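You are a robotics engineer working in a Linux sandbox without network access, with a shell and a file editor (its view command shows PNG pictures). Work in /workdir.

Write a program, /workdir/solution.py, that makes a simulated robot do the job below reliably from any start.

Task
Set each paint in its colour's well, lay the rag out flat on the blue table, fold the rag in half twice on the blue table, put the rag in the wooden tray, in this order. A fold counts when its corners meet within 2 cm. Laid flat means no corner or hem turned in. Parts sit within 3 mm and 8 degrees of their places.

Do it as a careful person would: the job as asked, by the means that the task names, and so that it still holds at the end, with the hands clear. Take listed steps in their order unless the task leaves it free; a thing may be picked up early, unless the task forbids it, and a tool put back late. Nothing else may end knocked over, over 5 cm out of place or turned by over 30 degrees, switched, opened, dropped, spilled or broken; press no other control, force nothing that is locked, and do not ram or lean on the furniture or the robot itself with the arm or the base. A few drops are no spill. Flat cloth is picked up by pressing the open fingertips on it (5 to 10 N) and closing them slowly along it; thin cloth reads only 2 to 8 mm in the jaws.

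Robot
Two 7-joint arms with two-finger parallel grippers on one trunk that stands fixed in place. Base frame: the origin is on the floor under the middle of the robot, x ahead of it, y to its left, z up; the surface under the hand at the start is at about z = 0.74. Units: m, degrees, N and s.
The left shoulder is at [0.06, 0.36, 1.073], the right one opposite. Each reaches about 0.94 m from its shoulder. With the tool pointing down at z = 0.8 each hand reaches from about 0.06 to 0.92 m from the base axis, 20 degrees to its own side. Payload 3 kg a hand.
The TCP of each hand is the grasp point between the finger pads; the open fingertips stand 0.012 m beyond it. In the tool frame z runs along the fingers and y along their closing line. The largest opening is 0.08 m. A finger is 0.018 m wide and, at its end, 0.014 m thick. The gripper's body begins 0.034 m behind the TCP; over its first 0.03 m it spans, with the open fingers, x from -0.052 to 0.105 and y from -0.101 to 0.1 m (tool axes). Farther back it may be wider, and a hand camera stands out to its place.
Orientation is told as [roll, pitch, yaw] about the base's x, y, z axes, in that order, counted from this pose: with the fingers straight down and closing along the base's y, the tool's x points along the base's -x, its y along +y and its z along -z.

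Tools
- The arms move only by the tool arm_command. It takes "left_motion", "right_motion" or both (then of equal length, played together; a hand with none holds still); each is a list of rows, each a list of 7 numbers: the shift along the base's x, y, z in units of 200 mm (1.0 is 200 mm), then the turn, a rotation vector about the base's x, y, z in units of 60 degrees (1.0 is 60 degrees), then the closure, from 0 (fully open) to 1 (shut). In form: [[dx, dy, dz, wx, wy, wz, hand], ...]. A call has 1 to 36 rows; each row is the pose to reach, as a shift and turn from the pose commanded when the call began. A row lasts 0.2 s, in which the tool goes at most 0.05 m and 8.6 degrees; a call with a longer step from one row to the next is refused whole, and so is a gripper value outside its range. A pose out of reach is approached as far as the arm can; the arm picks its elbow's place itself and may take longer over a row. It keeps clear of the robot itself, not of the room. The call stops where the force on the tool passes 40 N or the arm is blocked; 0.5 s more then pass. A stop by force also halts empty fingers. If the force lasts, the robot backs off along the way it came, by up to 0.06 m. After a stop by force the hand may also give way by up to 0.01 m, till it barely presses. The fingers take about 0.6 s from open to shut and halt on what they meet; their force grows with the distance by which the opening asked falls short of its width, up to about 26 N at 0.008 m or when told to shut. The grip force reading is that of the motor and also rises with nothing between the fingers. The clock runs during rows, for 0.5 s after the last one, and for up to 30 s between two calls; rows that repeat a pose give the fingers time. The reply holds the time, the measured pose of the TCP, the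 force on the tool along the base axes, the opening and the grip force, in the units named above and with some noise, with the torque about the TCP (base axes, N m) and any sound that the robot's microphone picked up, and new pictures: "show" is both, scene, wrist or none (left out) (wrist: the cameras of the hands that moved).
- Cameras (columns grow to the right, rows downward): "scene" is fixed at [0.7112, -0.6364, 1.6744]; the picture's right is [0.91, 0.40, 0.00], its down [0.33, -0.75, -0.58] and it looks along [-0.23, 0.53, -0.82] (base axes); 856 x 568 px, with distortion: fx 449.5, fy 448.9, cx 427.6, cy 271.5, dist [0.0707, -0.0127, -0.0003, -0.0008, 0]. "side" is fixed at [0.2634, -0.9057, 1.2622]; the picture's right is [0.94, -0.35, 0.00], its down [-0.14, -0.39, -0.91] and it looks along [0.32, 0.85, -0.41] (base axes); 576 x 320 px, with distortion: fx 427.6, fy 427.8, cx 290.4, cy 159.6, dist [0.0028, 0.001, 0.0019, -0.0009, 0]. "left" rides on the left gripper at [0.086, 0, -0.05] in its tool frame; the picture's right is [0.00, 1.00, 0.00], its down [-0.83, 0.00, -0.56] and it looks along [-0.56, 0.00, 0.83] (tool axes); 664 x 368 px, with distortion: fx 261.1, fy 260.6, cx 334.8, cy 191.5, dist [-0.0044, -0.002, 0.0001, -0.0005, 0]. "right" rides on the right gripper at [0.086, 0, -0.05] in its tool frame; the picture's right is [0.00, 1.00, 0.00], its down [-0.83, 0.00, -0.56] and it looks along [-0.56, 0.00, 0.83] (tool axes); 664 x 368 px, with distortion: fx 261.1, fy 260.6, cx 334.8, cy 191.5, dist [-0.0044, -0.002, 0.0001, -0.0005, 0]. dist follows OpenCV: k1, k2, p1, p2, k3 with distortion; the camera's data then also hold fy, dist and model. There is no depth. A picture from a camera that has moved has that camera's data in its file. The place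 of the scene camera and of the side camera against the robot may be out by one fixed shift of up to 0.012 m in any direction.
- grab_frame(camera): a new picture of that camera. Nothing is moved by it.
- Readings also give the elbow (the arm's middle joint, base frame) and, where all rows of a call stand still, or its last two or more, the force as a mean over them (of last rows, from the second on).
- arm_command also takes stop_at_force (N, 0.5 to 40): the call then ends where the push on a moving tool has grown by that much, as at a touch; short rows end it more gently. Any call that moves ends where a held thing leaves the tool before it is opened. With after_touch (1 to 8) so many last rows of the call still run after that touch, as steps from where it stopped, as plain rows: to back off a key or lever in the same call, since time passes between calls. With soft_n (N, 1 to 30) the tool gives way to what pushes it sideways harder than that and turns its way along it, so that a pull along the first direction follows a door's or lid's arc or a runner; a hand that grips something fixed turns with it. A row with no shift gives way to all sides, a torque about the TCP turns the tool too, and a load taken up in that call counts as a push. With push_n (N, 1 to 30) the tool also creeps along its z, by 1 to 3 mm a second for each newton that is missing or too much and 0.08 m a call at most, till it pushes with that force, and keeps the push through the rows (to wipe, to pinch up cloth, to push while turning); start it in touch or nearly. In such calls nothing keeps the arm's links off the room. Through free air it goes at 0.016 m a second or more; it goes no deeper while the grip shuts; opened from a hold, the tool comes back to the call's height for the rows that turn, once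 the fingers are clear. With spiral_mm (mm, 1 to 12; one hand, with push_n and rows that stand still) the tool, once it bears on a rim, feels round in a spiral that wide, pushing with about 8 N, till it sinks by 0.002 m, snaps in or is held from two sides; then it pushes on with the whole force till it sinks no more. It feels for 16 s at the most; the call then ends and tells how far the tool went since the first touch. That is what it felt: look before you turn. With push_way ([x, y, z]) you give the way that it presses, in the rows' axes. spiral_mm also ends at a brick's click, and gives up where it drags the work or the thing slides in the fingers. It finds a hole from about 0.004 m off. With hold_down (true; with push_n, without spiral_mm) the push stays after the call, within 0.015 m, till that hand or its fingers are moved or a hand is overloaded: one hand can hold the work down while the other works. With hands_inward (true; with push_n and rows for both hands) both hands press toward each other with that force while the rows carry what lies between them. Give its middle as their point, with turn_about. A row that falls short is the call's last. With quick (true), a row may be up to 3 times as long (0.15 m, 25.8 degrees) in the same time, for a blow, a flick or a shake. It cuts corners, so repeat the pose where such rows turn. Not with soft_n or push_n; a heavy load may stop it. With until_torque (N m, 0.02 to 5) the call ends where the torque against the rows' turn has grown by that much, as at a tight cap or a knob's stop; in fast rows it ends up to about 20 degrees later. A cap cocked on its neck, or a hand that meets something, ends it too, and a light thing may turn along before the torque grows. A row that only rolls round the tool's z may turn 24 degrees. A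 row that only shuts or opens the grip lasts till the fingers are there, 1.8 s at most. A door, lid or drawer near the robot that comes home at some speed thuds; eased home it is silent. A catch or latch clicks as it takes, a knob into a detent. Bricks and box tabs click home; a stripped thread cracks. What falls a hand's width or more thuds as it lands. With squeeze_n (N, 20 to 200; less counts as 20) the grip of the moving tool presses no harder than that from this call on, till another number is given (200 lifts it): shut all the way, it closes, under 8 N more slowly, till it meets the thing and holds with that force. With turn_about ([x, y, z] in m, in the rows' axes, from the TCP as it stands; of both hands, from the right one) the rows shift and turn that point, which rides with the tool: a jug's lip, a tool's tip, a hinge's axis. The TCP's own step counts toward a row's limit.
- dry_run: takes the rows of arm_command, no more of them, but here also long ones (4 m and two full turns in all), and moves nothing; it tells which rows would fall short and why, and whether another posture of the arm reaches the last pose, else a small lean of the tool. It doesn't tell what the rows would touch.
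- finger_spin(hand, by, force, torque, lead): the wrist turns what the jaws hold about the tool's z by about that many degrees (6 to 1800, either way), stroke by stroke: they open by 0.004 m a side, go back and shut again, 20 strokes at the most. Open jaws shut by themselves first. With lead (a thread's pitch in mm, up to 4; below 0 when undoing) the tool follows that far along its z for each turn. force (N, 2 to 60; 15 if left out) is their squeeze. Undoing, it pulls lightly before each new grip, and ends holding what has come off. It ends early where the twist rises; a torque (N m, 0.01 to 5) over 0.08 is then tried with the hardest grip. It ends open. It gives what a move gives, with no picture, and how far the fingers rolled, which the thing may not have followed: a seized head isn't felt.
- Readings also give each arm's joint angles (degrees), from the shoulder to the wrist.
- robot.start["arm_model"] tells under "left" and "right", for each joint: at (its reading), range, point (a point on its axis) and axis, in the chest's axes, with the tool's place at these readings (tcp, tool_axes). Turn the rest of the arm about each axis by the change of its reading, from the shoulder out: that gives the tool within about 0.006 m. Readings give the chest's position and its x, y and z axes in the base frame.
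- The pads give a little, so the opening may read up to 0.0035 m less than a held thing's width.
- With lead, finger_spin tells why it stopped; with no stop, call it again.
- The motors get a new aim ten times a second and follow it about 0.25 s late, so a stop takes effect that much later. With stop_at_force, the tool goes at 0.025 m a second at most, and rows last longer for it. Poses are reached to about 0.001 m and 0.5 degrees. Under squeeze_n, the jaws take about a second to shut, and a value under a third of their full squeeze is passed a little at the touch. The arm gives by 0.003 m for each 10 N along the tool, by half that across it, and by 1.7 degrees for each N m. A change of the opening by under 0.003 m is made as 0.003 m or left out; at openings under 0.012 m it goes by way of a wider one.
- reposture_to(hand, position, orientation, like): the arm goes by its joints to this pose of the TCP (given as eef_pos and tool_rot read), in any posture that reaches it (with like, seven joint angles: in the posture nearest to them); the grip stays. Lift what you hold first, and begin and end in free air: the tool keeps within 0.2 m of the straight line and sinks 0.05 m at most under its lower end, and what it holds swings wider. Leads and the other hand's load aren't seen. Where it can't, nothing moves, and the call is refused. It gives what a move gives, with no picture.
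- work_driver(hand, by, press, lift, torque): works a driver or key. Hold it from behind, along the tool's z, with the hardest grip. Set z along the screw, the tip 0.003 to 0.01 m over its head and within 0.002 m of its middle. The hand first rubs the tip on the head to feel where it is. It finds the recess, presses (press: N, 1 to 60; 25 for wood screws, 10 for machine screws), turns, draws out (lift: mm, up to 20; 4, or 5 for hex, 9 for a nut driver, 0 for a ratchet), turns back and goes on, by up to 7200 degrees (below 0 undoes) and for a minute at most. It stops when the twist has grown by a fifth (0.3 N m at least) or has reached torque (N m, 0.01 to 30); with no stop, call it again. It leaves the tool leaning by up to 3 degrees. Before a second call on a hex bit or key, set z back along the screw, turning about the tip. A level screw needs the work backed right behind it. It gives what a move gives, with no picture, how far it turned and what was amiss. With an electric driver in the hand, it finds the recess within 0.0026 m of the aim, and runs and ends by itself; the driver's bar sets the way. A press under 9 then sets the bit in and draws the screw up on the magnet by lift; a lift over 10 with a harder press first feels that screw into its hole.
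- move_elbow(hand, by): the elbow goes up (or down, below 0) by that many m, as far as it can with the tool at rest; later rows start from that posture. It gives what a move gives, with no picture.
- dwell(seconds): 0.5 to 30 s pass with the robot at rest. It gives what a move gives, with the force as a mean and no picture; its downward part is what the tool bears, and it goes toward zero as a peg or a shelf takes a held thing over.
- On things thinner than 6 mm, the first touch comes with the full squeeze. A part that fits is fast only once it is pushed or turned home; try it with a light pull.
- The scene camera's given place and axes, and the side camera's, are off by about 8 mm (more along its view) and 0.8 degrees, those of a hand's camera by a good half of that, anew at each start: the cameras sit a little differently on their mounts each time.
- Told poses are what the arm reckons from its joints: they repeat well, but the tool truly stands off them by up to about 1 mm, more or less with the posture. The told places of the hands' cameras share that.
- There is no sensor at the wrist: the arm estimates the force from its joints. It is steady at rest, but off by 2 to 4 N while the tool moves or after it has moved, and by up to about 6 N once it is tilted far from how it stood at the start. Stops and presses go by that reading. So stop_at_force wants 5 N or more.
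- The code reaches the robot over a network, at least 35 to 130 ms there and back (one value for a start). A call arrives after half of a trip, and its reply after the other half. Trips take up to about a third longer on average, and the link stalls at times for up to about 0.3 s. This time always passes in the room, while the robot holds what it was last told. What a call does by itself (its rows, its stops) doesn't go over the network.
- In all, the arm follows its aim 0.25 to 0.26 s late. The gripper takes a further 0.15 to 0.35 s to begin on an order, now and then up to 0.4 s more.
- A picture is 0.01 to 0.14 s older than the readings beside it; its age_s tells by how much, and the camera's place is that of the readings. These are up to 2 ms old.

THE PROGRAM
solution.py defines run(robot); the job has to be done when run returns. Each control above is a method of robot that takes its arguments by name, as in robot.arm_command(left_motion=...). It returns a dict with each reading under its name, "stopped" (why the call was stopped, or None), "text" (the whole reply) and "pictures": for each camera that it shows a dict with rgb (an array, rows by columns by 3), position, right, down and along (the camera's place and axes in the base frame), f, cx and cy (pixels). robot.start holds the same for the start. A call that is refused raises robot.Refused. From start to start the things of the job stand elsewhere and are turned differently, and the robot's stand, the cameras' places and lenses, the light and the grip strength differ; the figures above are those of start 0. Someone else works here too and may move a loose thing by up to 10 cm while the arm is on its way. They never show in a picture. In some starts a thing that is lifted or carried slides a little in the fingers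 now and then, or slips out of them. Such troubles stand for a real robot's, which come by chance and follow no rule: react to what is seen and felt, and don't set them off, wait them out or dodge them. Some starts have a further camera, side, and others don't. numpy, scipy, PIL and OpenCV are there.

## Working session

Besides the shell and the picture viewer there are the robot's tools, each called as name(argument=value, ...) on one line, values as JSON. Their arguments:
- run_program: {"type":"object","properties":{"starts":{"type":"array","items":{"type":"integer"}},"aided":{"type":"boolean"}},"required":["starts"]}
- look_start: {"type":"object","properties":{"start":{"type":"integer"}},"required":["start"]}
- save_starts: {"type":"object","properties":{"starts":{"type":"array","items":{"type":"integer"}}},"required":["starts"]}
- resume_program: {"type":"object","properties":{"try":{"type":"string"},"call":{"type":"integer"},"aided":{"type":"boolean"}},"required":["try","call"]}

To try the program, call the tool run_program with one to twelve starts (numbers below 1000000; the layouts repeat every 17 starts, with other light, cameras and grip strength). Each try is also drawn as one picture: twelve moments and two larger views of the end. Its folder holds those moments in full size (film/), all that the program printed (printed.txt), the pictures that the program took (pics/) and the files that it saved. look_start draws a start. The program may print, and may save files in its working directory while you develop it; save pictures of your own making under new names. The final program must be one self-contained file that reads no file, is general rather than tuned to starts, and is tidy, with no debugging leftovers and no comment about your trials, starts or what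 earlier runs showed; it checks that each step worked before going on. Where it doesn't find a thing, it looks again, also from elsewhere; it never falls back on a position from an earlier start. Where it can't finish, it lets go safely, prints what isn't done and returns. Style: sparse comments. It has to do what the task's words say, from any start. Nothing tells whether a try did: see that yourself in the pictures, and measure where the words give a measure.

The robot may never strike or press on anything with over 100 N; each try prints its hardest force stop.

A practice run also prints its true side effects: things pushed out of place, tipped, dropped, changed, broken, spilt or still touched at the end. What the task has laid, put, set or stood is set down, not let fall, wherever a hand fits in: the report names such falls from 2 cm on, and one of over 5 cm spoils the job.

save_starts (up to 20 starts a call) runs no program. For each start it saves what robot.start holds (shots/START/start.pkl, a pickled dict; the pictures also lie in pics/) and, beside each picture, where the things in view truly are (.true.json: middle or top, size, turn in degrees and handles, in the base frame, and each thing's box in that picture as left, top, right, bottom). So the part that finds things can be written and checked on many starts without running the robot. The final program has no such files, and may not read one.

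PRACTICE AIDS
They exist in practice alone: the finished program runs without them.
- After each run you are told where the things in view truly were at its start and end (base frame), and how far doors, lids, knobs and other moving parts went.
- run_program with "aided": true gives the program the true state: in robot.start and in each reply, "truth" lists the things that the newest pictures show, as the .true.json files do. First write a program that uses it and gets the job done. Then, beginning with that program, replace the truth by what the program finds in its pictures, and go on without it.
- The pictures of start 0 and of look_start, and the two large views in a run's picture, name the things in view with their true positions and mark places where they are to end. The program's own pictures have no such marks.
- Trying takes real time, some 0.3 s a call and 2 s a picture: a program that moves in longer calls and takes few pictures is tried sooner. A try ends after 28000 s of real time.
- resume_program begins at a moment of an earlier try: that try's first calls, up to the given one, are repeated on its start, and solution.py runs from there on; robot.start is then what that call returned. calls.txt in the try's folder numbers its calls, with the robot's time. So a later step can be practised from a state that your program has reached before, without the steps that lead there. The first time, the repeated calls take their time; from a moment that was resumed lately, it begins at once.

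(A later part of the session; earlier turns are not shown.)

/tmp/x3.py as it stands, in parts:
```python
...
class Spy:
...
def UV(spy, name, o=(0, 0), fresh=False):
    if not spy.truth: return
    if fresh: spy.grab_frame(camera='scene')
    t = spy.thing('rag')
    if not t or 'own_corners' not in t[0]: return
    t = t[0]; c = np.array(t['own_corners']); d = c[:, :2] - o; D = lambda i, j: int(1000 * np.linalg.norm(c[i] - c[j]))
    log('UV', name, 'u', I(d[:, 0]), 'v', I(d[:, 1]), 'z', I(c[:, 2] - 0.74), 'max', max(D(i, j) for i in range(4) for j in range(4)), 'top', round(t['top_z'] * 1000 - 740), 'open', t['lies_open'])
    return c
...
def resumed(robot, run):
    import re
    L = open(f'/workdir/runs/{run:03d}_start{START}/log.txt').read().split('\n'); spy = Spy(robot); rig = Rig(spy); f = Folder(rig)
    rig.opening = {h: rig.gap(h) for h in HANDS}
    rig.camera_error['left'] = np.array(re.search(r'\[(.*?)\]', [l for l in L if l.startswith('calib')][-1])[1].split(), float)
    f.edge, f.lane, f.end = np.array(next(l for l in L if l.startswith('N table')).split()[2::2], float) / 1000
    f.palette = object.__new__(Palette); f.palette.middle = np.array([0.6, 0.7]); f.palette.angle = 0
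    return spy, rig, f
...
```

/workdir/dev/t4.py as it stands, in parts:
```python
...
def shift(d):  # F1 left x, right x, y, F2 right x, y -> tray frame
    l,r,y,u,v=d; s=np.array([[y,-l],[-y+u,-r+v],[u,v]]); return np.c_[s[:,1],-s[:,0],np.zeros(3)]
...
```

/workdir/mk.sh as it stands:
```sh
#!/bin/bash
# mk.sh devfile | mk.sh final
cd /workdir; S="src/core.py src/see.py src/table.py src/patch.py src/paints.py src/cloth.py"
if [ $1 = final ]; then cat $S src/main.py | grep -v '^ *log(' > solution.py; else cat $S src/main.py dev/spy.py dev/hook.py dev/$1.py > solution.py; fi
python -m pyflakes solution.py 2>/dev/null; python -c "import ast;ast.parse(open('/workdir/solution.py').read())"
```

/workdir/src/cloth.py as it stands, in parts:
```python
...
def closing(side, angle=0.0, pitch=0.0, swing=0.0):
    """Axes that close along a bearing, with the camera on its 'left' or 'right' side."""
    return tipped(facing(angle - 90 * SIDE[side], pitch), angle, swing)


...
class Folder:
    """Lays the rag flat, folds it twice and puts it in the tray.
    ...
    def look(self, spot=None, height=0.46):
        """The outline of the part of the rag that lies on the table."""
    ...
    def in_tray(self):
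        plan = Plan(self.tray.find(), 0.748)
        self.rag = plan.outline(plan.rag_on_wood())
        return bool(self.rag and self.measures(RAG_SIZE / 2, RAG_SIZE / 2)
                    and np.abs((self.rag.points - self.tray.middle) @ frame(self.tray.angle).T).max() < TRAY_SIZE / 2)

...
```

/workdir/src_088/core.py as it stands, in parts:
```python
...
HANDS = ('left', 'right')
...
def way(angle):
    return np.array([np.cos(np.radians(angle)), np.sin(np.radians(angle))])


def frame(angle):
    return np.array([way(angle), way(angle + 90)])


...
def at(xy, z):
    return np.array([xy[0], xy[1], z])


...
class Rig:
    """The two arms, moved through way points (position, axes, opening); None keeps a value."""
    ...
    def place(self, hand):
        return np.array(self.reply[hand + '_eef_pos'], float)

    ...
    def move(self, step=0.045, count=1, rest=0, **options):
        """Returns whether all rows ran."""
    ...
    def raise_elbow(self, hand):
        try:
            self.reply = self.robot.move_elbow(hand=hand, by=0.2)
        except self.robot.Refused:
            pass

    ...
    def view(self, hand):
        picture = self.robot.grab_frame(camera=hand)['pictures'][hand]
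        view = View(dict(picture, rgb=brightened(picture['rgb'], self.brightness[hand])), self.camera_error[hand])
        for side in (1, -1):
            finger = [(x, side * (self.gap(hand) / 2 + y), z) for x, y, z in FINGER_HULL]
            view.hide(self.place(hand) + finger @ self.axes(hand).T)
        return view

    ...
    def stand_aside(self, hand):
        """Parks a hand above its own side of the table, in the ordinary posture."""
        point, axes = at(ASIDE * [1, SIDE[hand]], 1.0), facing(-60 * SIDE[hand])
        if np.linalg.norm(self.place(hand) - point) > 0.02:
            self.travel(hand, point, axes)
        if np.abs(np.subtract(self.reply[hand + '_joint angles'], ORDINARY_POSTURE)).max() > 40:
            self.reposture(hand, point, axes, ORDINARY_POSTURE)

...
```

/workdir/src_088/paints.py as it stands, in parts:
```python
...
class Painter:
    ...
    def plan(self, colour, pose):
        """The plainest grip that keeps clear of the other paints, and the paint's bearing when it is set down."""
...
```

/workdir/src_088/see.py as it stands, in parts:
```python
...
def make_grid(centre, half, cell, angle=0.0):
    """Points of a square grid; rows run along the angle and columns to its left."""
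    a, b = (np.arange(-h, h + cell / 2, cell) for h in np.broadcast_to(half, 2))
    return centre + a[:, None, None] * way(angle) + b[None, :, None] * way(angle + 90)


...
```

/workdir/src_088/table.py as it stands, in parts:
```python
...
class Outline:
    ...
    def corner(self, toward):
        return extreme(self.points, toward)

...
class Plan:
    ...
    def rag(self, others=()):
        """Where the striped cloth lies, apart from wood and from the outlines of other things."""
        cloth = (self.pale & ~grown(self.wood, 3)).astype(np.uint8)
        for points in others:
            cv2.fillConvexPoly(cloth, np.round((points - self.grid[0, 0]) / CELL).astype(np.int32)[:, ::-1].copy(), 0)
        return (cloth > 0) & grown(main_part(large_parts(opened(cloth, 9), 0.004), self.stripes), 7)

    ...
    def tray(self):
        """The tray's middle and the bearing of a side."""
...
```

View /workdir/dev/a.png

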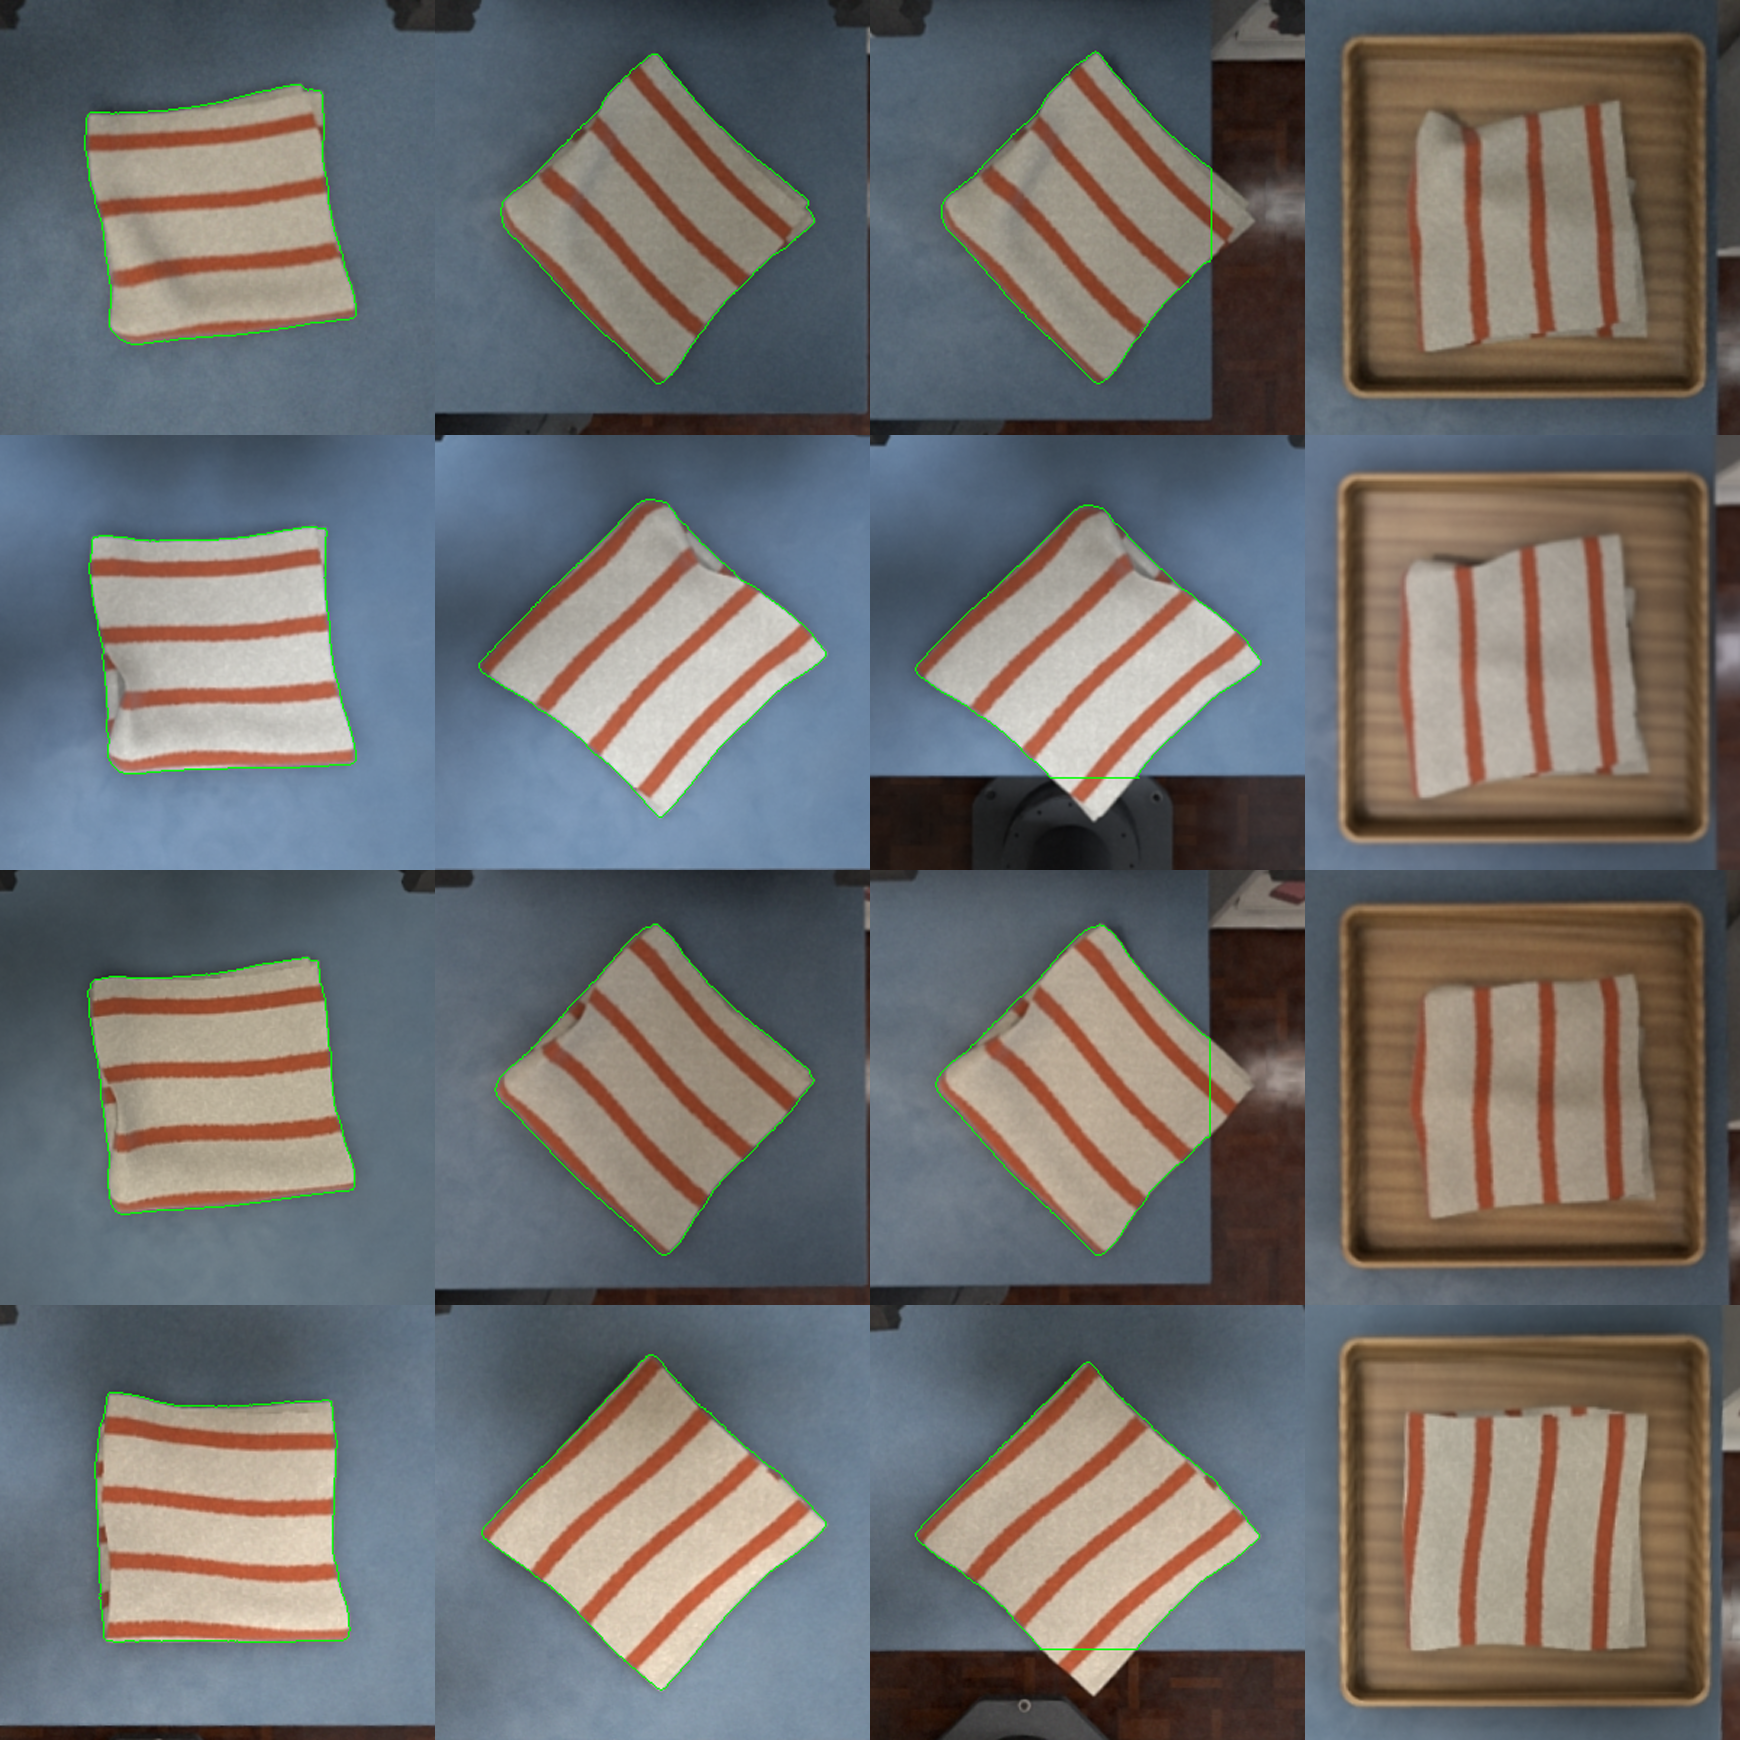

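```bash
cd /workdir; grep -n "^TRAY\|^#22[5-9]\|^#23[0-9]" runs/090_start868/log.txt | tail -22 | cut -c1-150; grep -A2 "^#23[0-5] " runs/090_start868/log.txt | grep "^    r" | cut -c1-200; grep -n "def look" -A32 src/core.py src/see.py | head -70; grep -n "def move" -A28 src/core.py; grep -n "def facing" -A12 src/core.py; grep -n "def tipped" -A6 src/core.py; grep -n "^TRAY_SIZE\|^RIM_Z" src/*.py
```

```text
28:TRAY [502 -39] -96 (array([ 1, -4]), -0.2)
47:TRAY [502 -38] -96 (array([ 1, -3]), -0.3)
64:TRAY [ 714 -376] -90 (array([ 0, -4]), 0.0)
536:TRAY [ 714 -372] -90 (array([0, 0]), 0.0)
572:#225 t=441.1 (8s) move_elbow hand=right by=0.2
575:#226 t=446.6 (37s) 24 
577:#227 t=448.4 (10s) 3 
579:#228 t=449.4 (6s) 2 
581:#229 t=450.9 (2s) 4 
587:#230 t=453.3 (5s) 9 
589:#231 pic right
590:TRAY [ 714 -371] -90 (array([0, 1]), 0.0)
593:#232 t=457.6 (6s) 14 
595:#233 pic right
596:#234 t=460.2 (4s) 9 
598:#235 pic right
599:#236 t=463.8 (6s) 14 
601:#237 pic right
603:#238 t=469.6 (10s) 25 
605:#239 pic right
606:TRAY [ 714 -372] -90 (array([0, 0]), 0.0)
623:TRAY [503 -38] -96 (array([ 0, -1]), 0.7)
    r [0.7325, -0.3709, 1.0622] [-0.2, 22.2, -0.1] F=[0.2, 1.7, 0.4] gap=0.0801 gf=0.1 q=[-15, 47, 28, 51, -18, 108, 7]
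    r [0.7884, -0.3699, 0.8005] [-0.1, 33.9, 89.7] F=[0.2, 0.6, -1.4] gap=0.0801 gf=0.0 q=[-10, 59, 24, 72, -60, 70, -54]
    r [0.7883, -0.4241, 0.8175] [0.0, -11.2, 90.0] F=[1.2, 0.7, -0.7] gap=0.0801 gf=0.1 q=[-38, 62, 44, 76, -33, 57, -83]
    r [0.7837, -0.4288, 0.8165] [-0.1, -10.6, -179.7] F=[-0.9, 1.5, 1.6] gap=0.0801 gf=0.0 q=[-33, 70, 50, 63, -49, 78, -167]
src/core.py:195:    def look(self, hand, spot, height, yaw, forward=0.0, opening=OPEN):
src/core.py-196-        """A picture of a spot on the table; the camera looks down and some degrees forward."""
src/core.py-197-        spot = np.asarray(spot)
src/core.py-198-        for lean in range(45):
src/core.py-199-            axes = tipped(facing(yaw, CAMERA_PITCH - forward), bearing(spot - SHOULDER[hand][:2]), lean)
src/core.py-200-            sight = axes @ SIGHT
src/core.py-201-            point = at(spot, TABLE_Z) + sight * height / sight[2] - axes @ CAMERA_MOUNT
src/core.py-202-            if stretch(hand, point, axes) < FULL_STRETCH:
src/core.py-203-                break
src/core.py-204-        self.travel(hand, point, axes, opening)
src/core.py-205-        return self.view(hand)
src/core.py-206-
src/core.py-207-    def travel(self, hand, point, axes, opening=None, over=0.84):
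src/core.py-208-        """To a pose, keeping above a height on the way; an arm that runs into a joint's end is unwound."""
src/core.py-209-        here = self.place(hand)
src/core.py-210-        path = [(point, axes, opening)]
src/core.py-211-        if here[2] < over - 0.005:
src/core.py-212-            path.insert(0, (at(here, over), None, None))
src/core.py-213-        if point[2] < over - 0.005:
src/core.py-214-            path.insert(-1, (at(point, over), axes, opening))
src/core.py-215-        if not self.move(**{hand: path}, rest=1) and not self.reply['stopped']:
src/core.py-216-            self.reposture(hand, at(point, max(point[2], 0.9)), axes, ORDINARY_POSTURE)
src/core.py-217-            self.move(**{hand: (point, axes, opening)}, rest=1)
src/core.py-218-
src/core.py-219-    def stand_aside(self, hand):
src/core.py-220-        """Parks a hand above its own side of the table, in the ordinary posture."""
src/core.py-221-        point, axes = at(ASIDE * [1, SIDE[hand]], 1.0), facing(-60 * SIDE[hand])
src/core.py-222-        if np.linalg.norm(self.place(hand) - point) > 0.02:
src/core.py-223-            self.travel(hand, point, axes)
src/core.py-224-        if np.abs(np.subtract(self.reply[hand + '_joint angles'], ORDINARY_POSTURE)).max() > 40:
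src/core.py-225-            self.reposture(hand, point, axes, ORDINARY_POSTURE)
src/core.py-226-
src/core.py-227-    def holds(self, hands):
151:    def move(self, step=0.045, count=1, rest=0, **options):
152-        """Returns whether all rows ran."""
153-        paths = {h: options.pop(h) for h in HANDS if h in options}
154-        rows = self.rows({h: p if isinstance(p, list) else [p] for h, p in paths.items()}, step, count)
155-        rows = {h: r + r[-1:] * rest for h, r in rows.items()}
156-        total = len(next(iter(rows.values())))
157-        size = int(np.ceil(total / np.ceil(total / 36)))
158-        for first in range(0, total, size):
159-            motion = {h + '_motion': self.motion(h, r[first:first + size]) for h, r in rows.items()}
160-            self.opening.update({h: r[first:first + size][-1][2] for h, r in rows.items()})
161-            self.reply = self.robot.arm_command(**motion, **options)
162-            if self.reply['stopped'] or 'out of reach' in self.reply['text']:
163-                return False
164-        return True
165-
166-    def shift(self, hands, by, opening=None, **options):
167-        return self.move(**{h: (self.place(h) + by, None, opening) for h in hands}, **options)
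168-
169-    def grip(self, hands, opening, **options):
170-        return self.move(**{h: (None, None, opening) for h in hands}, **options)
171-
172-    def raise_elbow(self, hand):
173-        try:
174-            self.reply = self.robot.move_elbow(hand=hand, by=0.2)
175-        except self.robot.Refused:
176-            pass
177-
178-    def reposture(self, hand, point, axes, like):
179-        turn = Rotation.from_matrix(axes @ facing(0)).as_euler('xyz', degrees=True)
56:def facing(yaw, pitch=0.0, roll=0.0):
57-    """Tool axes. The fingers close across the yaw; the camera is on the side opposite to it."""
58-    return Rotation.from_euler('xyz', [roll, pitch, yaw], degrees=True).as_matrix() @ np.diag([-1.0, 1.0, -1.0])
59-
60-
61-def tipped(axes, toward, angle):
62-    """The axes with the fingers swung toward a bearing."""
63-    return Rotation.from_rotvec(at(way(toward - 90), 0) * angle, degrees=True).as_matrix() @ axes
64-
65-
66-def stretch(hand, point, axes):
67-    """Distance from the shoulder to the wrist."""
68-    z = axes[:, 2]
61:def tipped(axes, toward, angle):
62-    """The axes with the fingers swung toward a bearing."""
63-    return Rotation.from_rotvec(at(way(toward - 90), 0) * angle, degrees=True).as_matrix() @ axes
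64-
65-
66-def stretch(hand, point, axes):
67-    """Distance from the shoulder to the wrist."""
src/table.py:5:TRAY_SIZE = 0.24
src/table.py:6:RIM_Z = 0.77
```

```bash
cd /workdir; cat > dev/w0.py <<'E'
def _setup(robot, middle):
    spy, rig, f = resumed(robot, 90)
    f.tray = object.__new__(Tray); f.tray.rig = rig; f.tray.middle = np.array(middle); f.tray.angle = -90.0
    rig.opening['right'] = 0
    return spy, rig, f
def _finish(f):
    rig = f.rig; rig.stand_aside('left')
    f.in_tray()
    spot = f.rag.corner(f.tray.angle + 45) - [0.015, -0.008]; ims = []
    for h, y, fw in ((0.11, 90, 45), (0.11, 180, 45)):
        v = rig.look('right', spot, h, y, fw)
        ims.append(v.plan(make_grid(spot, 0.063, 0.0003), 0.745)[0][..., ::-1].copy()[:420, :420])
    cv2.imwrite('c_T.png', np.hstack([cv2.imread('t_tray1.png')[::-1, ::-1][:420, :420]] + ims))
def _lay(f, inward, stations, pics=False, step=0.015, angle=None):
    rig, side = f.rig, 'left' if inward else 'right'; angle = 135 + f.tray.angle
    grip = rig.place('right')[:2]; ims = []
    def snap():
        if pics: ims.append(rig.view('left').rgb[..., ::-1][:, 132:532])
    def over_tray(*stations):
        return [(at(f.tray.middle + x * way(angle), z), closing(side, angle, 0, lean), None) for x, z, lean in stations]
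    lift = [(at(grip + x * way(inward), z), closing(side, inward, 0, lean), None) for x, z, lean in ((0.005, 0.815, 45), (0.04, 0.915, 22), (0.12, 1.025, 0))]
    rig.move(right=lift, step=0.02, rest=1); rig.move(right=over_tray(stations[0]), step=0.025, rest=2); rig.raise_elbow('right')
    if pics:
        rig.look('left', f.tray.middle + [0.09, -0.03], 0.2, -25, 65); snap()
        for s in stations[1:]: rig.move(right=over_tray(s), step=step, rest=0); snap()
    else: rig.move(right=over_tray(*stations[1:]), step=step, rest=1)
    rig.grip(['right'], 0.04, count=2, rest=1); rig.shift(['right'], at(-0.018 * way(angle), 0.006), step=0.01); rig.shift(['right'], [0, 0, 0.08], step=0.02)
    snap()
    if pics:
        while len(ims) % 4: ims.append(ims[0] * 0)
        cv2.imwrite('c_L.png', np.vstack([np.hstack(ims[i:i + 4]) for i in range(0, len(ims), 4)]))
E
cat dev/w0.py > dev/w1.py; cat >> dev/w1.py <<'E'
def run(robot):
    spy, rig, f = _setup(robot, [0.714, -0.372])
    _lay(f, 90.0, ((0.11, 1.005, 0), (0.11, 0.957, 5), (0.075, 0.939, 12), (0.04, 0.921, 20), (0.005, 0.888, 23), (-0.03, 0.855, 27), (-0.08, 0.792, 27)), True)
    _finish(f)
E
./mk.sh w1
```

```text
(no output)
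```

resume_program(try="090_start868", call=231, aided=true)

```text
start 868: the program crashed; ended at 434 s after 0 calls; force stops 0; side effects: cloth tray was pushed out of place; paint cloth is still touched; picture: runs/091_start868/film.png
truly, at the start (base frame, m): enamel palette middle [0.578, 0.441, 0.745], turned -78.0 degrees; paint pan middle [0.404, 0.49, 0.751], turned -69.0 degrees; paint pan middle [0.437, 0.404, 0.751], turned -64.0 degrees; paint pan middle [0.371, 0.577, 0.751], turned -74.0 degrees; paint pan middle [0.388, 0.534, 0.751], turned -64.0 degrees; paint pan middle [0.421, 0.447, 0.751], turned -74.0 degrees; rag middle [0.517, 0.194, 0.751], its own corners [[0.376, 0.294, 0.741], [0.38, 0.12, 0.744], [0.659, 0.071, 0.741], [0.654, 0.284, 0.741]], 57% lying open; blue table top [0.645, 0.19, 0.74], turned 90.0 degrees; cloth tray top [0.501, -0.035, 0.745], turned -96.0 degrees; wooden tray middle [0.501, -0.035, 0.755], turned -96.0 degrees; grey paint tray middle [0.404, 0.49, 0.745], turned -69.0 degrees
truly, at the end (base frame, m): enamel palette middle [0.578, 0.441, 0.745], turned -78.0 degrees; paint pan middle [0.404, 0.49, 0.751], turned -69.0 degrees; paint pan middle [0.437, 0.404, 0.751], turned -64.0 degrees; paint pan middle [0.371, 0.577, 0.751], turned -74.0 degrees; paint pan middle [0.388, 0.534, 0.751], turned -64.0 degrees; paint pan middle [0.421, 0.447, 0.751], turned -74.0 degrees; rag middle [0.443, -0.428, 0.747], its own corners [[0.439, -0.524, 0.779], [0.451, -0.521, 0.777], [0.443, -0.52, 0.777], [0.442, -0.519, 0.773]], 26% lying open; blue table top [0.645, 0.19, 0.74], turned 90.0 degrees; cloth tray top [0.714, -0.372, 0.745], turned -90.0 degrees; grey paint tray middle [0.404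, 0.49, 0.745], turned -69.0 degrees; wooden tray middle [0.714, -0.372, 0.755], turned -90.0 degrees
Traceback (most recent call last):
  File "solution.py", line 1642, in run
    spy, rig, f = _setup(robot, [0.714, -0.372])
                  ~~~~~~^^^^^^^^^^^^^^^^^^^^^^^^
  File "solution.py", line 1611, in _setup
    spy, rig, f = resumed(robot, 90)
                  ~~~~~~~^^^^^^^^^^^
  File "solution.py", line 1604, in resumed
    L = open(f'/workdir/runs/{run:03d}_start{START}/log.txt').read().split('\n'); spy = Spy(robot); rig = Rig(spy); f = Folder(rig)
                                                                                                          ~~~^^^^^
  File "solution.py", line 117, in __init__
    self.brightness = {h: np.median(robot.start['pictures'][h]['rgb']) for h in HANDS}
                                    ~~~~~~~~~~~~~~~~~~~~~~~^^^
KeyError: 'left'
```

```bash
cd /workdir; python - <<'E'
s=open('dev/hook.py').read()
s=s.replace("spy = Spy(robot); rig = Rig(spy); f = Folder(rig)","spy = Spy(robot)\n    spy.start = dict(robot.start, pictures={h: {'rgb': np.full((4, 4, 3), 110)} for h in HANDS}); rig = Rig(spy); f = Folder(rig)")
open('dev/hook.py','w').write(s)
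E
sed -n 108,125p src/core.py; grep -n "brightness" src/*.py; ./mk.sh w1
```

```text
class Rig:
    """The two arms, moved through way points (position, axes, opening); None keeps a value."""

    def __init__(self, robot):
        self.robot = robot
        self.reply = robot.start
        self.opening = {h: OPEN for h in HANDS}
        self.camera_error = {h: np.zeros(6) for h in HANDS}
        self.brightness = {h: np.median(robot.start['pictures'][h]['rgb']) for h in HANDS}

    def place(self, hand):
        return np.array(self.reply[hand + '_eef_pos'], float)

    def axes(self, hand):
        roll, pitch, yaw = self.reply[hand + '_tool_rot']
        return facing(yaw, pitch, roll)

src/core.py:117:        self.brightness = {h: np.median(robot.start['pictures'][h]['rgb']) for h in HANDS}
src/core.py:189:        view = View(dict(picture, rgb=brightened(picture['rgb'], self.brightness[hand])), self.camera_error[hand])
src/see.py:62:def brightened(rgb, brightness):
src/see.py:64:    gain = max((USUAL_BRIGHTNESS + SRGB_OFFSET) / (brightness + SRGB_OFFSET), 1)
```

resume_program(try="090_start868", call=231, aided=true)

```text
start 868: the program ran to its end; ended at 478 s after 29 calls; force stops 1, the hardest at 45 N; side effects: cloth tray was pushed out of place; picture: runs/092_start868/film.png
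truly, at the start (base frame, m): enamel palette middle [0.578, 0.441, 0.745], turned -78.0 degrees; paint pan middle [0.404, 0.49, 0.751], turned -69.0 degrees; paint pan middle [0.437, 0.404, 0.751], turned -64.0 degrees; paint pan middle [0.371, 0.577, 0.751], turned -74.0 degrees; paint pan middle [0.388, 0.534, 0.751], turned -64.0 degrees; paint pan middle [0.421, 0.447, 0.751], turned -74.0 degrees; rag middle [0.517, 0.194, 0.751], its own corners [[0.376, 0.294, 0.741], [0.38, 0.12, 0.744], [0.659, 0.071, 0.741], [0.654, 0.284, 0.741]], 57% lying open; blue table top [0.645, 0.19, 0.74], turned 90.0 degrees; cloth tray top [0.501, -0.035, 0.745], turned -96.0 degrees; wooden tray middle [0.501, -0.035, 0.755], turned -96.0 degrees; grey paint tray middle [0.404, 0.49, 0.745], turned -69.0 degrees
truly, at the end (base frame, m): enamel palette middle [0.578, 0.441, 0.745], turned -78.0 degrees; paint pan middle [0.404, 0.49, 0.751], turned -69.0 degrees; paint pan middle [0.437, 0.404, 0.751], turned -64.0 degrees; paint pan middle [0.371, 0.577, 0.751], turned -74.0 degrees; paint pan middle [0.388, 0.534, 0.751], turned -64.0 degrees; paint pan middle [0.421, 0.447, 0.751], turned -74.0 degrees; rag middle [0.713, -0.369, 0.757], its own corners [[0.665, -0.457, 0.747], [0.676, -0.451, 0.76], [0.667, -0.445, 0.754], [0.676, -0.457, 0.747]], 24% lying open; blue table top [0.645, 0.19, 0.74], turned 90.0 degrees; cloth tray top [0.714, -0.372, 0.745], turned -90.0 degrees; wooden tray middle [0.714, -0.372, 0.755], turned -90.0 degrees; grey paint tray middle [0.404, 0.49, 0.745], turned -69.0 degrees
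```

```bash
cd /workdir; cut -c1-170 runs/092_start868/log.txt | head -50
```

```text
#1 t=438.0 (27s) 17 
    r [0.4397, -0.3887, 1.0248] [-0.2, 0.2, 0.2] F=[0.3, 1.6, -0.8] gap=0.0045 gf=22.4 q=[-25, -28, 21, 152, 11, 55, -14]
#2 t=442.0 (27s) 17 
    r [0.7923, -0.2953, 1.0049] [-0.2, -0.1, -45.3] F=[-0.3, -1.5, -1.2] gap=0.0045 gf=23.0 q=[-12, 40, 24, 73, -17, 71, 58]
#3 t=443.2 (6s) move_elbow hand=right by=0.2
    r [0.7922, -0.2948, 1.0054] [-0.2, -0.2, -45.3] F=[-0.5, 0.2, -1.2] gap=0.0045 gf=22.7 q=[-4, 38, 13, 73, -9, 70, 55]
    TEXT right hand out of reach, approached as far as the arm can: row 1
#4 t=448.2 (25s) 18 
    l [0.5917, -0.302, 0.9415] [0.2, -31.0, -25.2] F=[1.4, 1.6, 3.4] gap=0.0798 gf=0.0 q=[50, 53, 3, 66, -28, 36, 46]
#5 pic left
#6 pic left
#7 t=449.9 (8s) 4 
    r [0.7918, -0.294, 0.9572] [5.3, 0.1, -44.9] F=[1.0, 0.5, -0.5] gap=0.0045 gf=22.9 q=[-6, 38, 14, 82, -6, 57, 53]
#8 pic left
#9 t=451.3 (7s) 3 
    r [0.7671, -0.3182, 0.9391] [11.5, 0.1, -44.9] F=[0.4, 2.4, -0.5] gap=0.0045 gf=23.0 q=[-12, 33, 16, 96, -1, 44, 47]
#10 pic left
#11 t=452.7 (7s) 3 
    r [0.7422, -0.3444, 0.9213] [20.1, -0.3, -45.0] F=[0.9, 0.3, -1.0] gap=0.0045 gf=22.8 q=[-20, 29, 22, 108, 8, 31, 36]
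#12 pic left
#13 t=454.6 (10s) 4 
    r [0.7173, -0.3679, 0.8875] [22.9, 0.2, -45.2] F=[-1.8, 0.9, -1.5] gap=0.0045 gf=23.3 q=[-19, 29, 17, 114, 22, 25, 22]
#14 pic left
#15 t=457.2 (15s) 4 
    r [0.6981, -0.3878, 0.8618] [26.3, -0.1, -45.0] F=[-0.5, 3.8, -1.2] gap=0.0045 gf=23.1 q=[11, 30, -16, 115, 59, 31, -7]
    TEXT right hand out of reach, approached as far as the arm can: row 4 (row 4: the arm would meet the other arm; short by 0.01 m and 1.0 degrees)
#16 pic left
#17 t=458.2 (5s) 7 
    r [0.6975, -0.3885, 0.862] [26.3, -0.1, -45.0] F=[0.4, 2.4, -0.6] gap=0.0045 gf=22.9 q=[11, 29, -16, 115, 59, 31, -7]
    TEXT right hand out of reach, approached as far as the arm can: row 1 (row 1: the arm would meet the other arm; short by 0.012 m and 0.0 degrees)
#18 pic left
#19 t=460.2 (10s) 3 
    r [0.6976, -0.3884, 0.862] [26.3, -0.1, -44.9] F=[0.5, 2.4, -0.5] gap=0.0406 gf=0.0 q=[11, 29, -16, 115, 59, 31, -7]
#20 t=461.2 (2s) 2 
    r [0.6855, -0.4005, 0.8677] [26.3, -0.1, -44.9] F=[-0.2, 1.7, -0.9] gap=0.0406 gf=0.0 q=[14, 28, -20, 117, 61, 33, -10]
#21 t=462.7 (2s) 4 
    r [0.6852, -0.4074, 0.9168] [27.1, -4.7, -44.9] F=[2.1, -1.9, -3.3] gap=0.0406 gf=0.1 q=[16, 22, -22, 120, 58, 30, -8]
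    STOP stopped in row 4 (right hand): the force on the tool passed its limit at 45 N (the readings are from after the stop) (hand on the other arm); the commanded pose 
#22 pic left
#23 t=467.2 (9s) 18 
    l [0.4507, 0.4213, 0.9992] [0.4, 0.4, -59.9] F=[1.2, 0.0, 3.0] gap=0.0798 gf=0.0 q=[-8, -21, -1, 152, -1, 48, -68]
>> in_tray from _finish
>> find from in_tray
#24 t=469.7 (5s) 9 
    r [0.732, -0.3708, 1.0609] [-0.4, 21.8, -0.3] F=[1.2, -0.5, -1.9] gap=0.0795 gf=0.1 q=[12, 45, -23, 53, 13, 106, -7]
#25 pic right
TRAY [ 714 -376] -90 (array([ 0, -4]), 0.4)
N in_tray True [163 164]
UV tray1 u [-49 -38 -47 -38] v [-81 -75 -69 -81] z [ 7 20 14  7] max 18 top 45 open 0.24
#26 t=473.9 (5s) 14 
```

View /workdir/runs/092_start868/c_L.png

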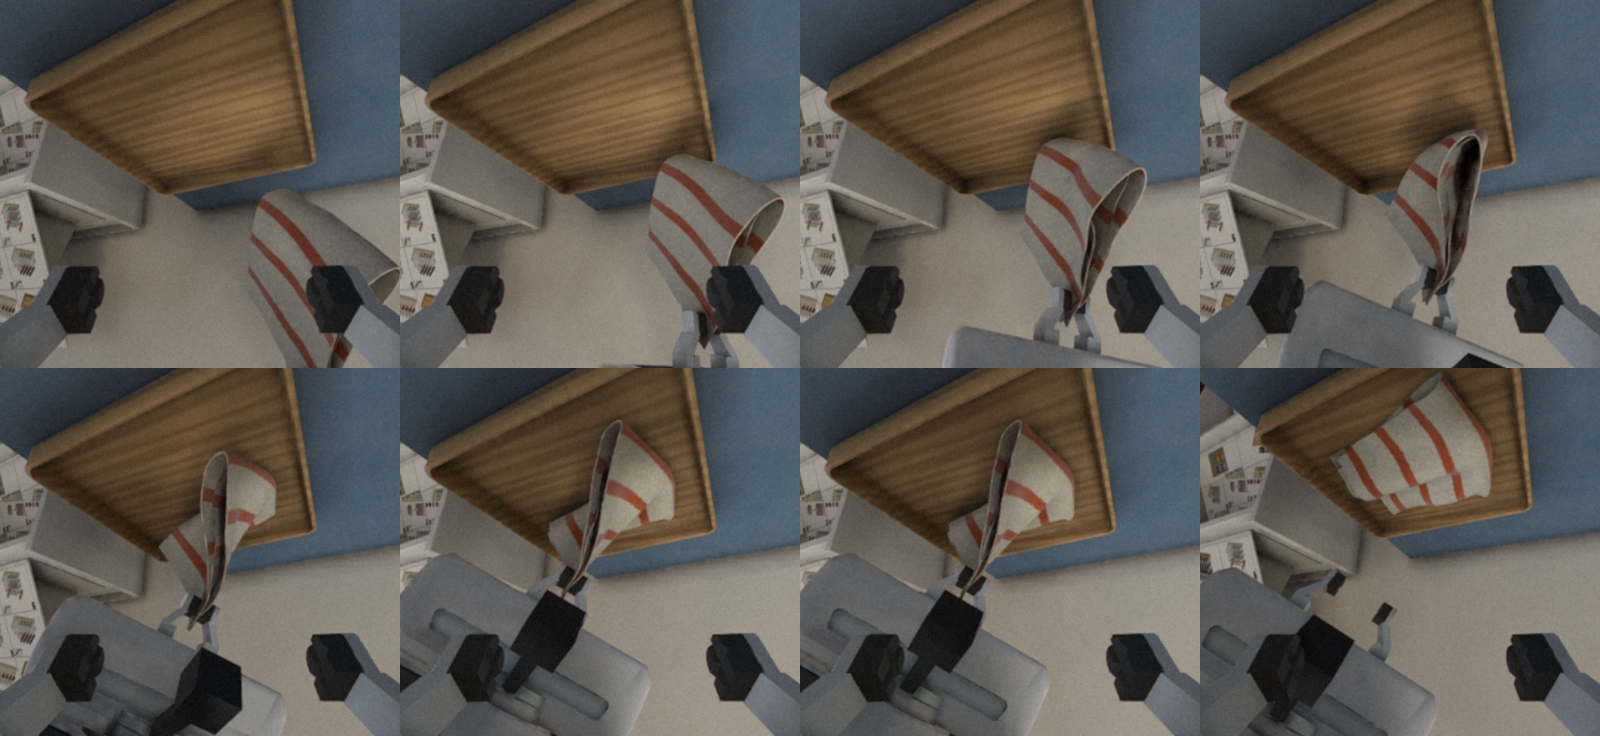

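View /workdir/runs/092_start868/c_T.png

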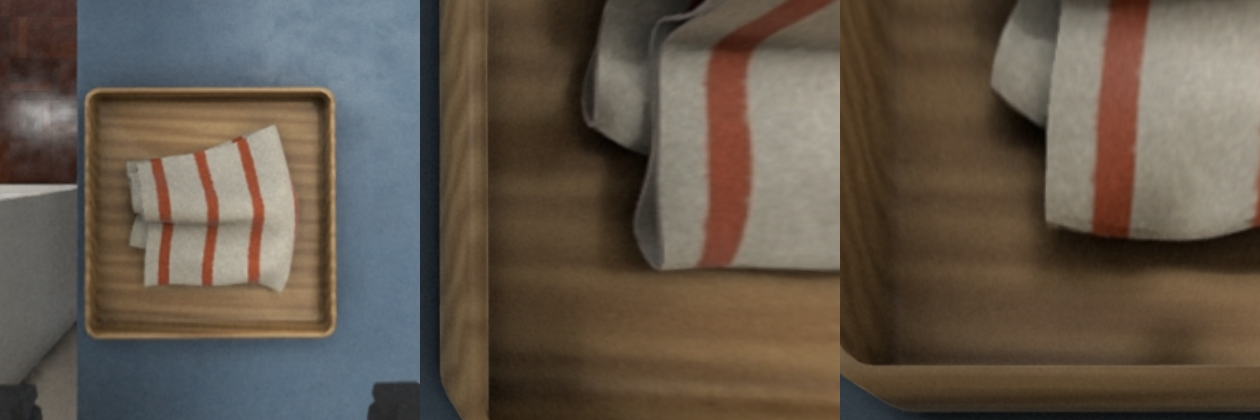

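```bash
cd /workdir; cat > dev/w0.py <<'E'
def _setup(robot, middle):
    spy, rig, f = resumed(robot, 90)
    f.tray = object.__new__(Tray); f.tray.rig = rig; f.tray.middle = np.array(middle); f.tray.angle = -90.0
    rig.opening['right'] = 0
    return spy, rig, f
def _finish(f):
    rig = f.rig; ims = []
    for h, y, fw in ((0.2, 90, 35),):
        v = rig.look('right', f.tray.middle + [0.03, -0.03], h, y, fw)
        ims.append(v.plan(make_grid(f.tray.middle, 0.13, 0.0004), 0.747)[0][..., ::-1].copy())
    for t in range(0, 650, 25): ims[0][t, :6] = 255; ims[0][:6, t] = 255
    cv2.imwrite('c_T.png', np.hstack(ims)); UV(rig.robot, 'tray', f.tray.middle)
def _lay(f, inward, stations, step=0.015):
    rig, side = f.rig, 'left' if inward else 'right'; angle = 135 + f.tray.angle
    grip = rig.place('right')[:2]
    def over_tray(*stations):
        return [(at(f.tray.middle + [x, y] @ frame(angle - 45), z), closing(side, angle, 0, lean), None) for x, y, z, lean in stations]
    lift = [(at(grip + x * way(inward), z), closing(side, inward, 0, lean), None) for x, z, lean in ((0.005, 0.815, 45), (0.04, 0.915, 22), (0.12, 1.025, 0))]
    rig.move(right=lift, step=0.02, rest=1); rig.move(right=over_tray(stations[0]), step=0.025, rest=2); rig.raise_elbow('right')
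    rig.move(right=over_tray(*stations[1:]), step=step, rest=1)
    rig.grip(['right'], 0.04, count=2, rest=1); rig.shift(['right'], at(-0.018 * way(angle), 0.006), step=0.01); rig.shift(['right'], [0, 0, 0.08], step=0.02)
E
cat dev/w0.py > dev/w1.py; cat >> dev/w1.py <<'E'
def run(robot):
    spy, rig, f = _setup(robot, [0.714, -0.372])
    _lay(f, 90.0, ((0.095, 0.07, 1.005, 0), (0.095, 0.07, 0.957, 5), (0.048, 0.022, 0.921, 20), (0.0, -0.025, 0.858, 27), (-0.04, -0.035, 0.835, 27), (-0.069, -0.055, 0.792, 27)))
    _finish(f)
E
./mk.sh w1
```

```text
(no output)
```

resume_program(try="090_start868", call=231, aided=true)

```text
start 868: the program ran to its end; ended at 458 s after 9 calls; force stops 0; side effects: cloth tray was pushed out of place; picture: runs/093_start868/film.png
truly, at the start (base frame, m): enamel palette middle [0.578, 0.441, 0.745], turned -78.0 degrees; paint pan middle [0.404, 0.49, 0.751], turned -69.0 degrees; paint pan middle [0.437, 0.404, 0.751], turned -64.0 degrees; paint pan middle [0.371, 0.577, 0.751], turned -74.0 degrees; paint pan middle [0.388, 0.534, 0.751], turned -64.0 degrees; paint pan middle [0.421, 0.447, 0.751], turned -74.0 degrees; rag middle [0.517, 0.194, 0.751], its own corners [[0.376, 0.294, 0.741], [0.38, 0.12, 0.744], [0.659, 0.071, 0.741], [0.654, 0.284, 0.741]], 57% lying open; blue table top [0.645, 0.19, 0.74], turned 90.0 degrees; cloth tray top [0.501, -0.035, 0.745], turned -96.0 degrees; wooden tray middle [0.501, -0.035, 0.755], turned -96.0 degrees; grey paint tray middle [0.404, 0.49, 0.745], turned -69.0 degrees
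truly, at the end (base frame, m): enamel palette middle [0.578, 0.441, 0.745], turned -78.0 degrees; paint pan middle [0.404, 0.49, 0.751], turned -69.0 degrees; paint pan middle [0.437, 0.404, 0.751], turned -64.0 degrees; paint pan middle [0.371, 0.577, 0.751], turned -74.0 degrees; paint pan middle [0.388, 0.534, 0.751], turned -64.0 degrees; paint pan middle [0.421, 0.447, 0.751], turned -74.0 degrees; rag middle [0.703, -0.383, 0.75], its own corners [[0.611, -0.45, 0.749], [0.624, -0.453, 0.75], [0.62, -0.445, 0.753], [0.617, -0.451, 0.746]], 27% lying open; blue table top [0.645, 0.19, 0.74], turned 90.0 degrees; cloth tray top [0.714, -0.372, 0.745], turned -90.0 degrees; wooden tray middle [0.714, -0.372, 0.755], turned -90.0 degrees; grey paint tray middle [0.404, 0.49, 0.745], turned -69.0 degrees
```

```bash
cd /workdir; grep "UV\|STOP\|TEXT" runs/093_start868/log.txt | cut -c1-170
```

```text
    TEXT right hand out of reach, approached as far as the arm can: row 1
UV tray u [-103  -90  -94  -97] v [-78 -81 -73 -79] z [ 9 10 13  6] max 13 top 37 open 0.27
```

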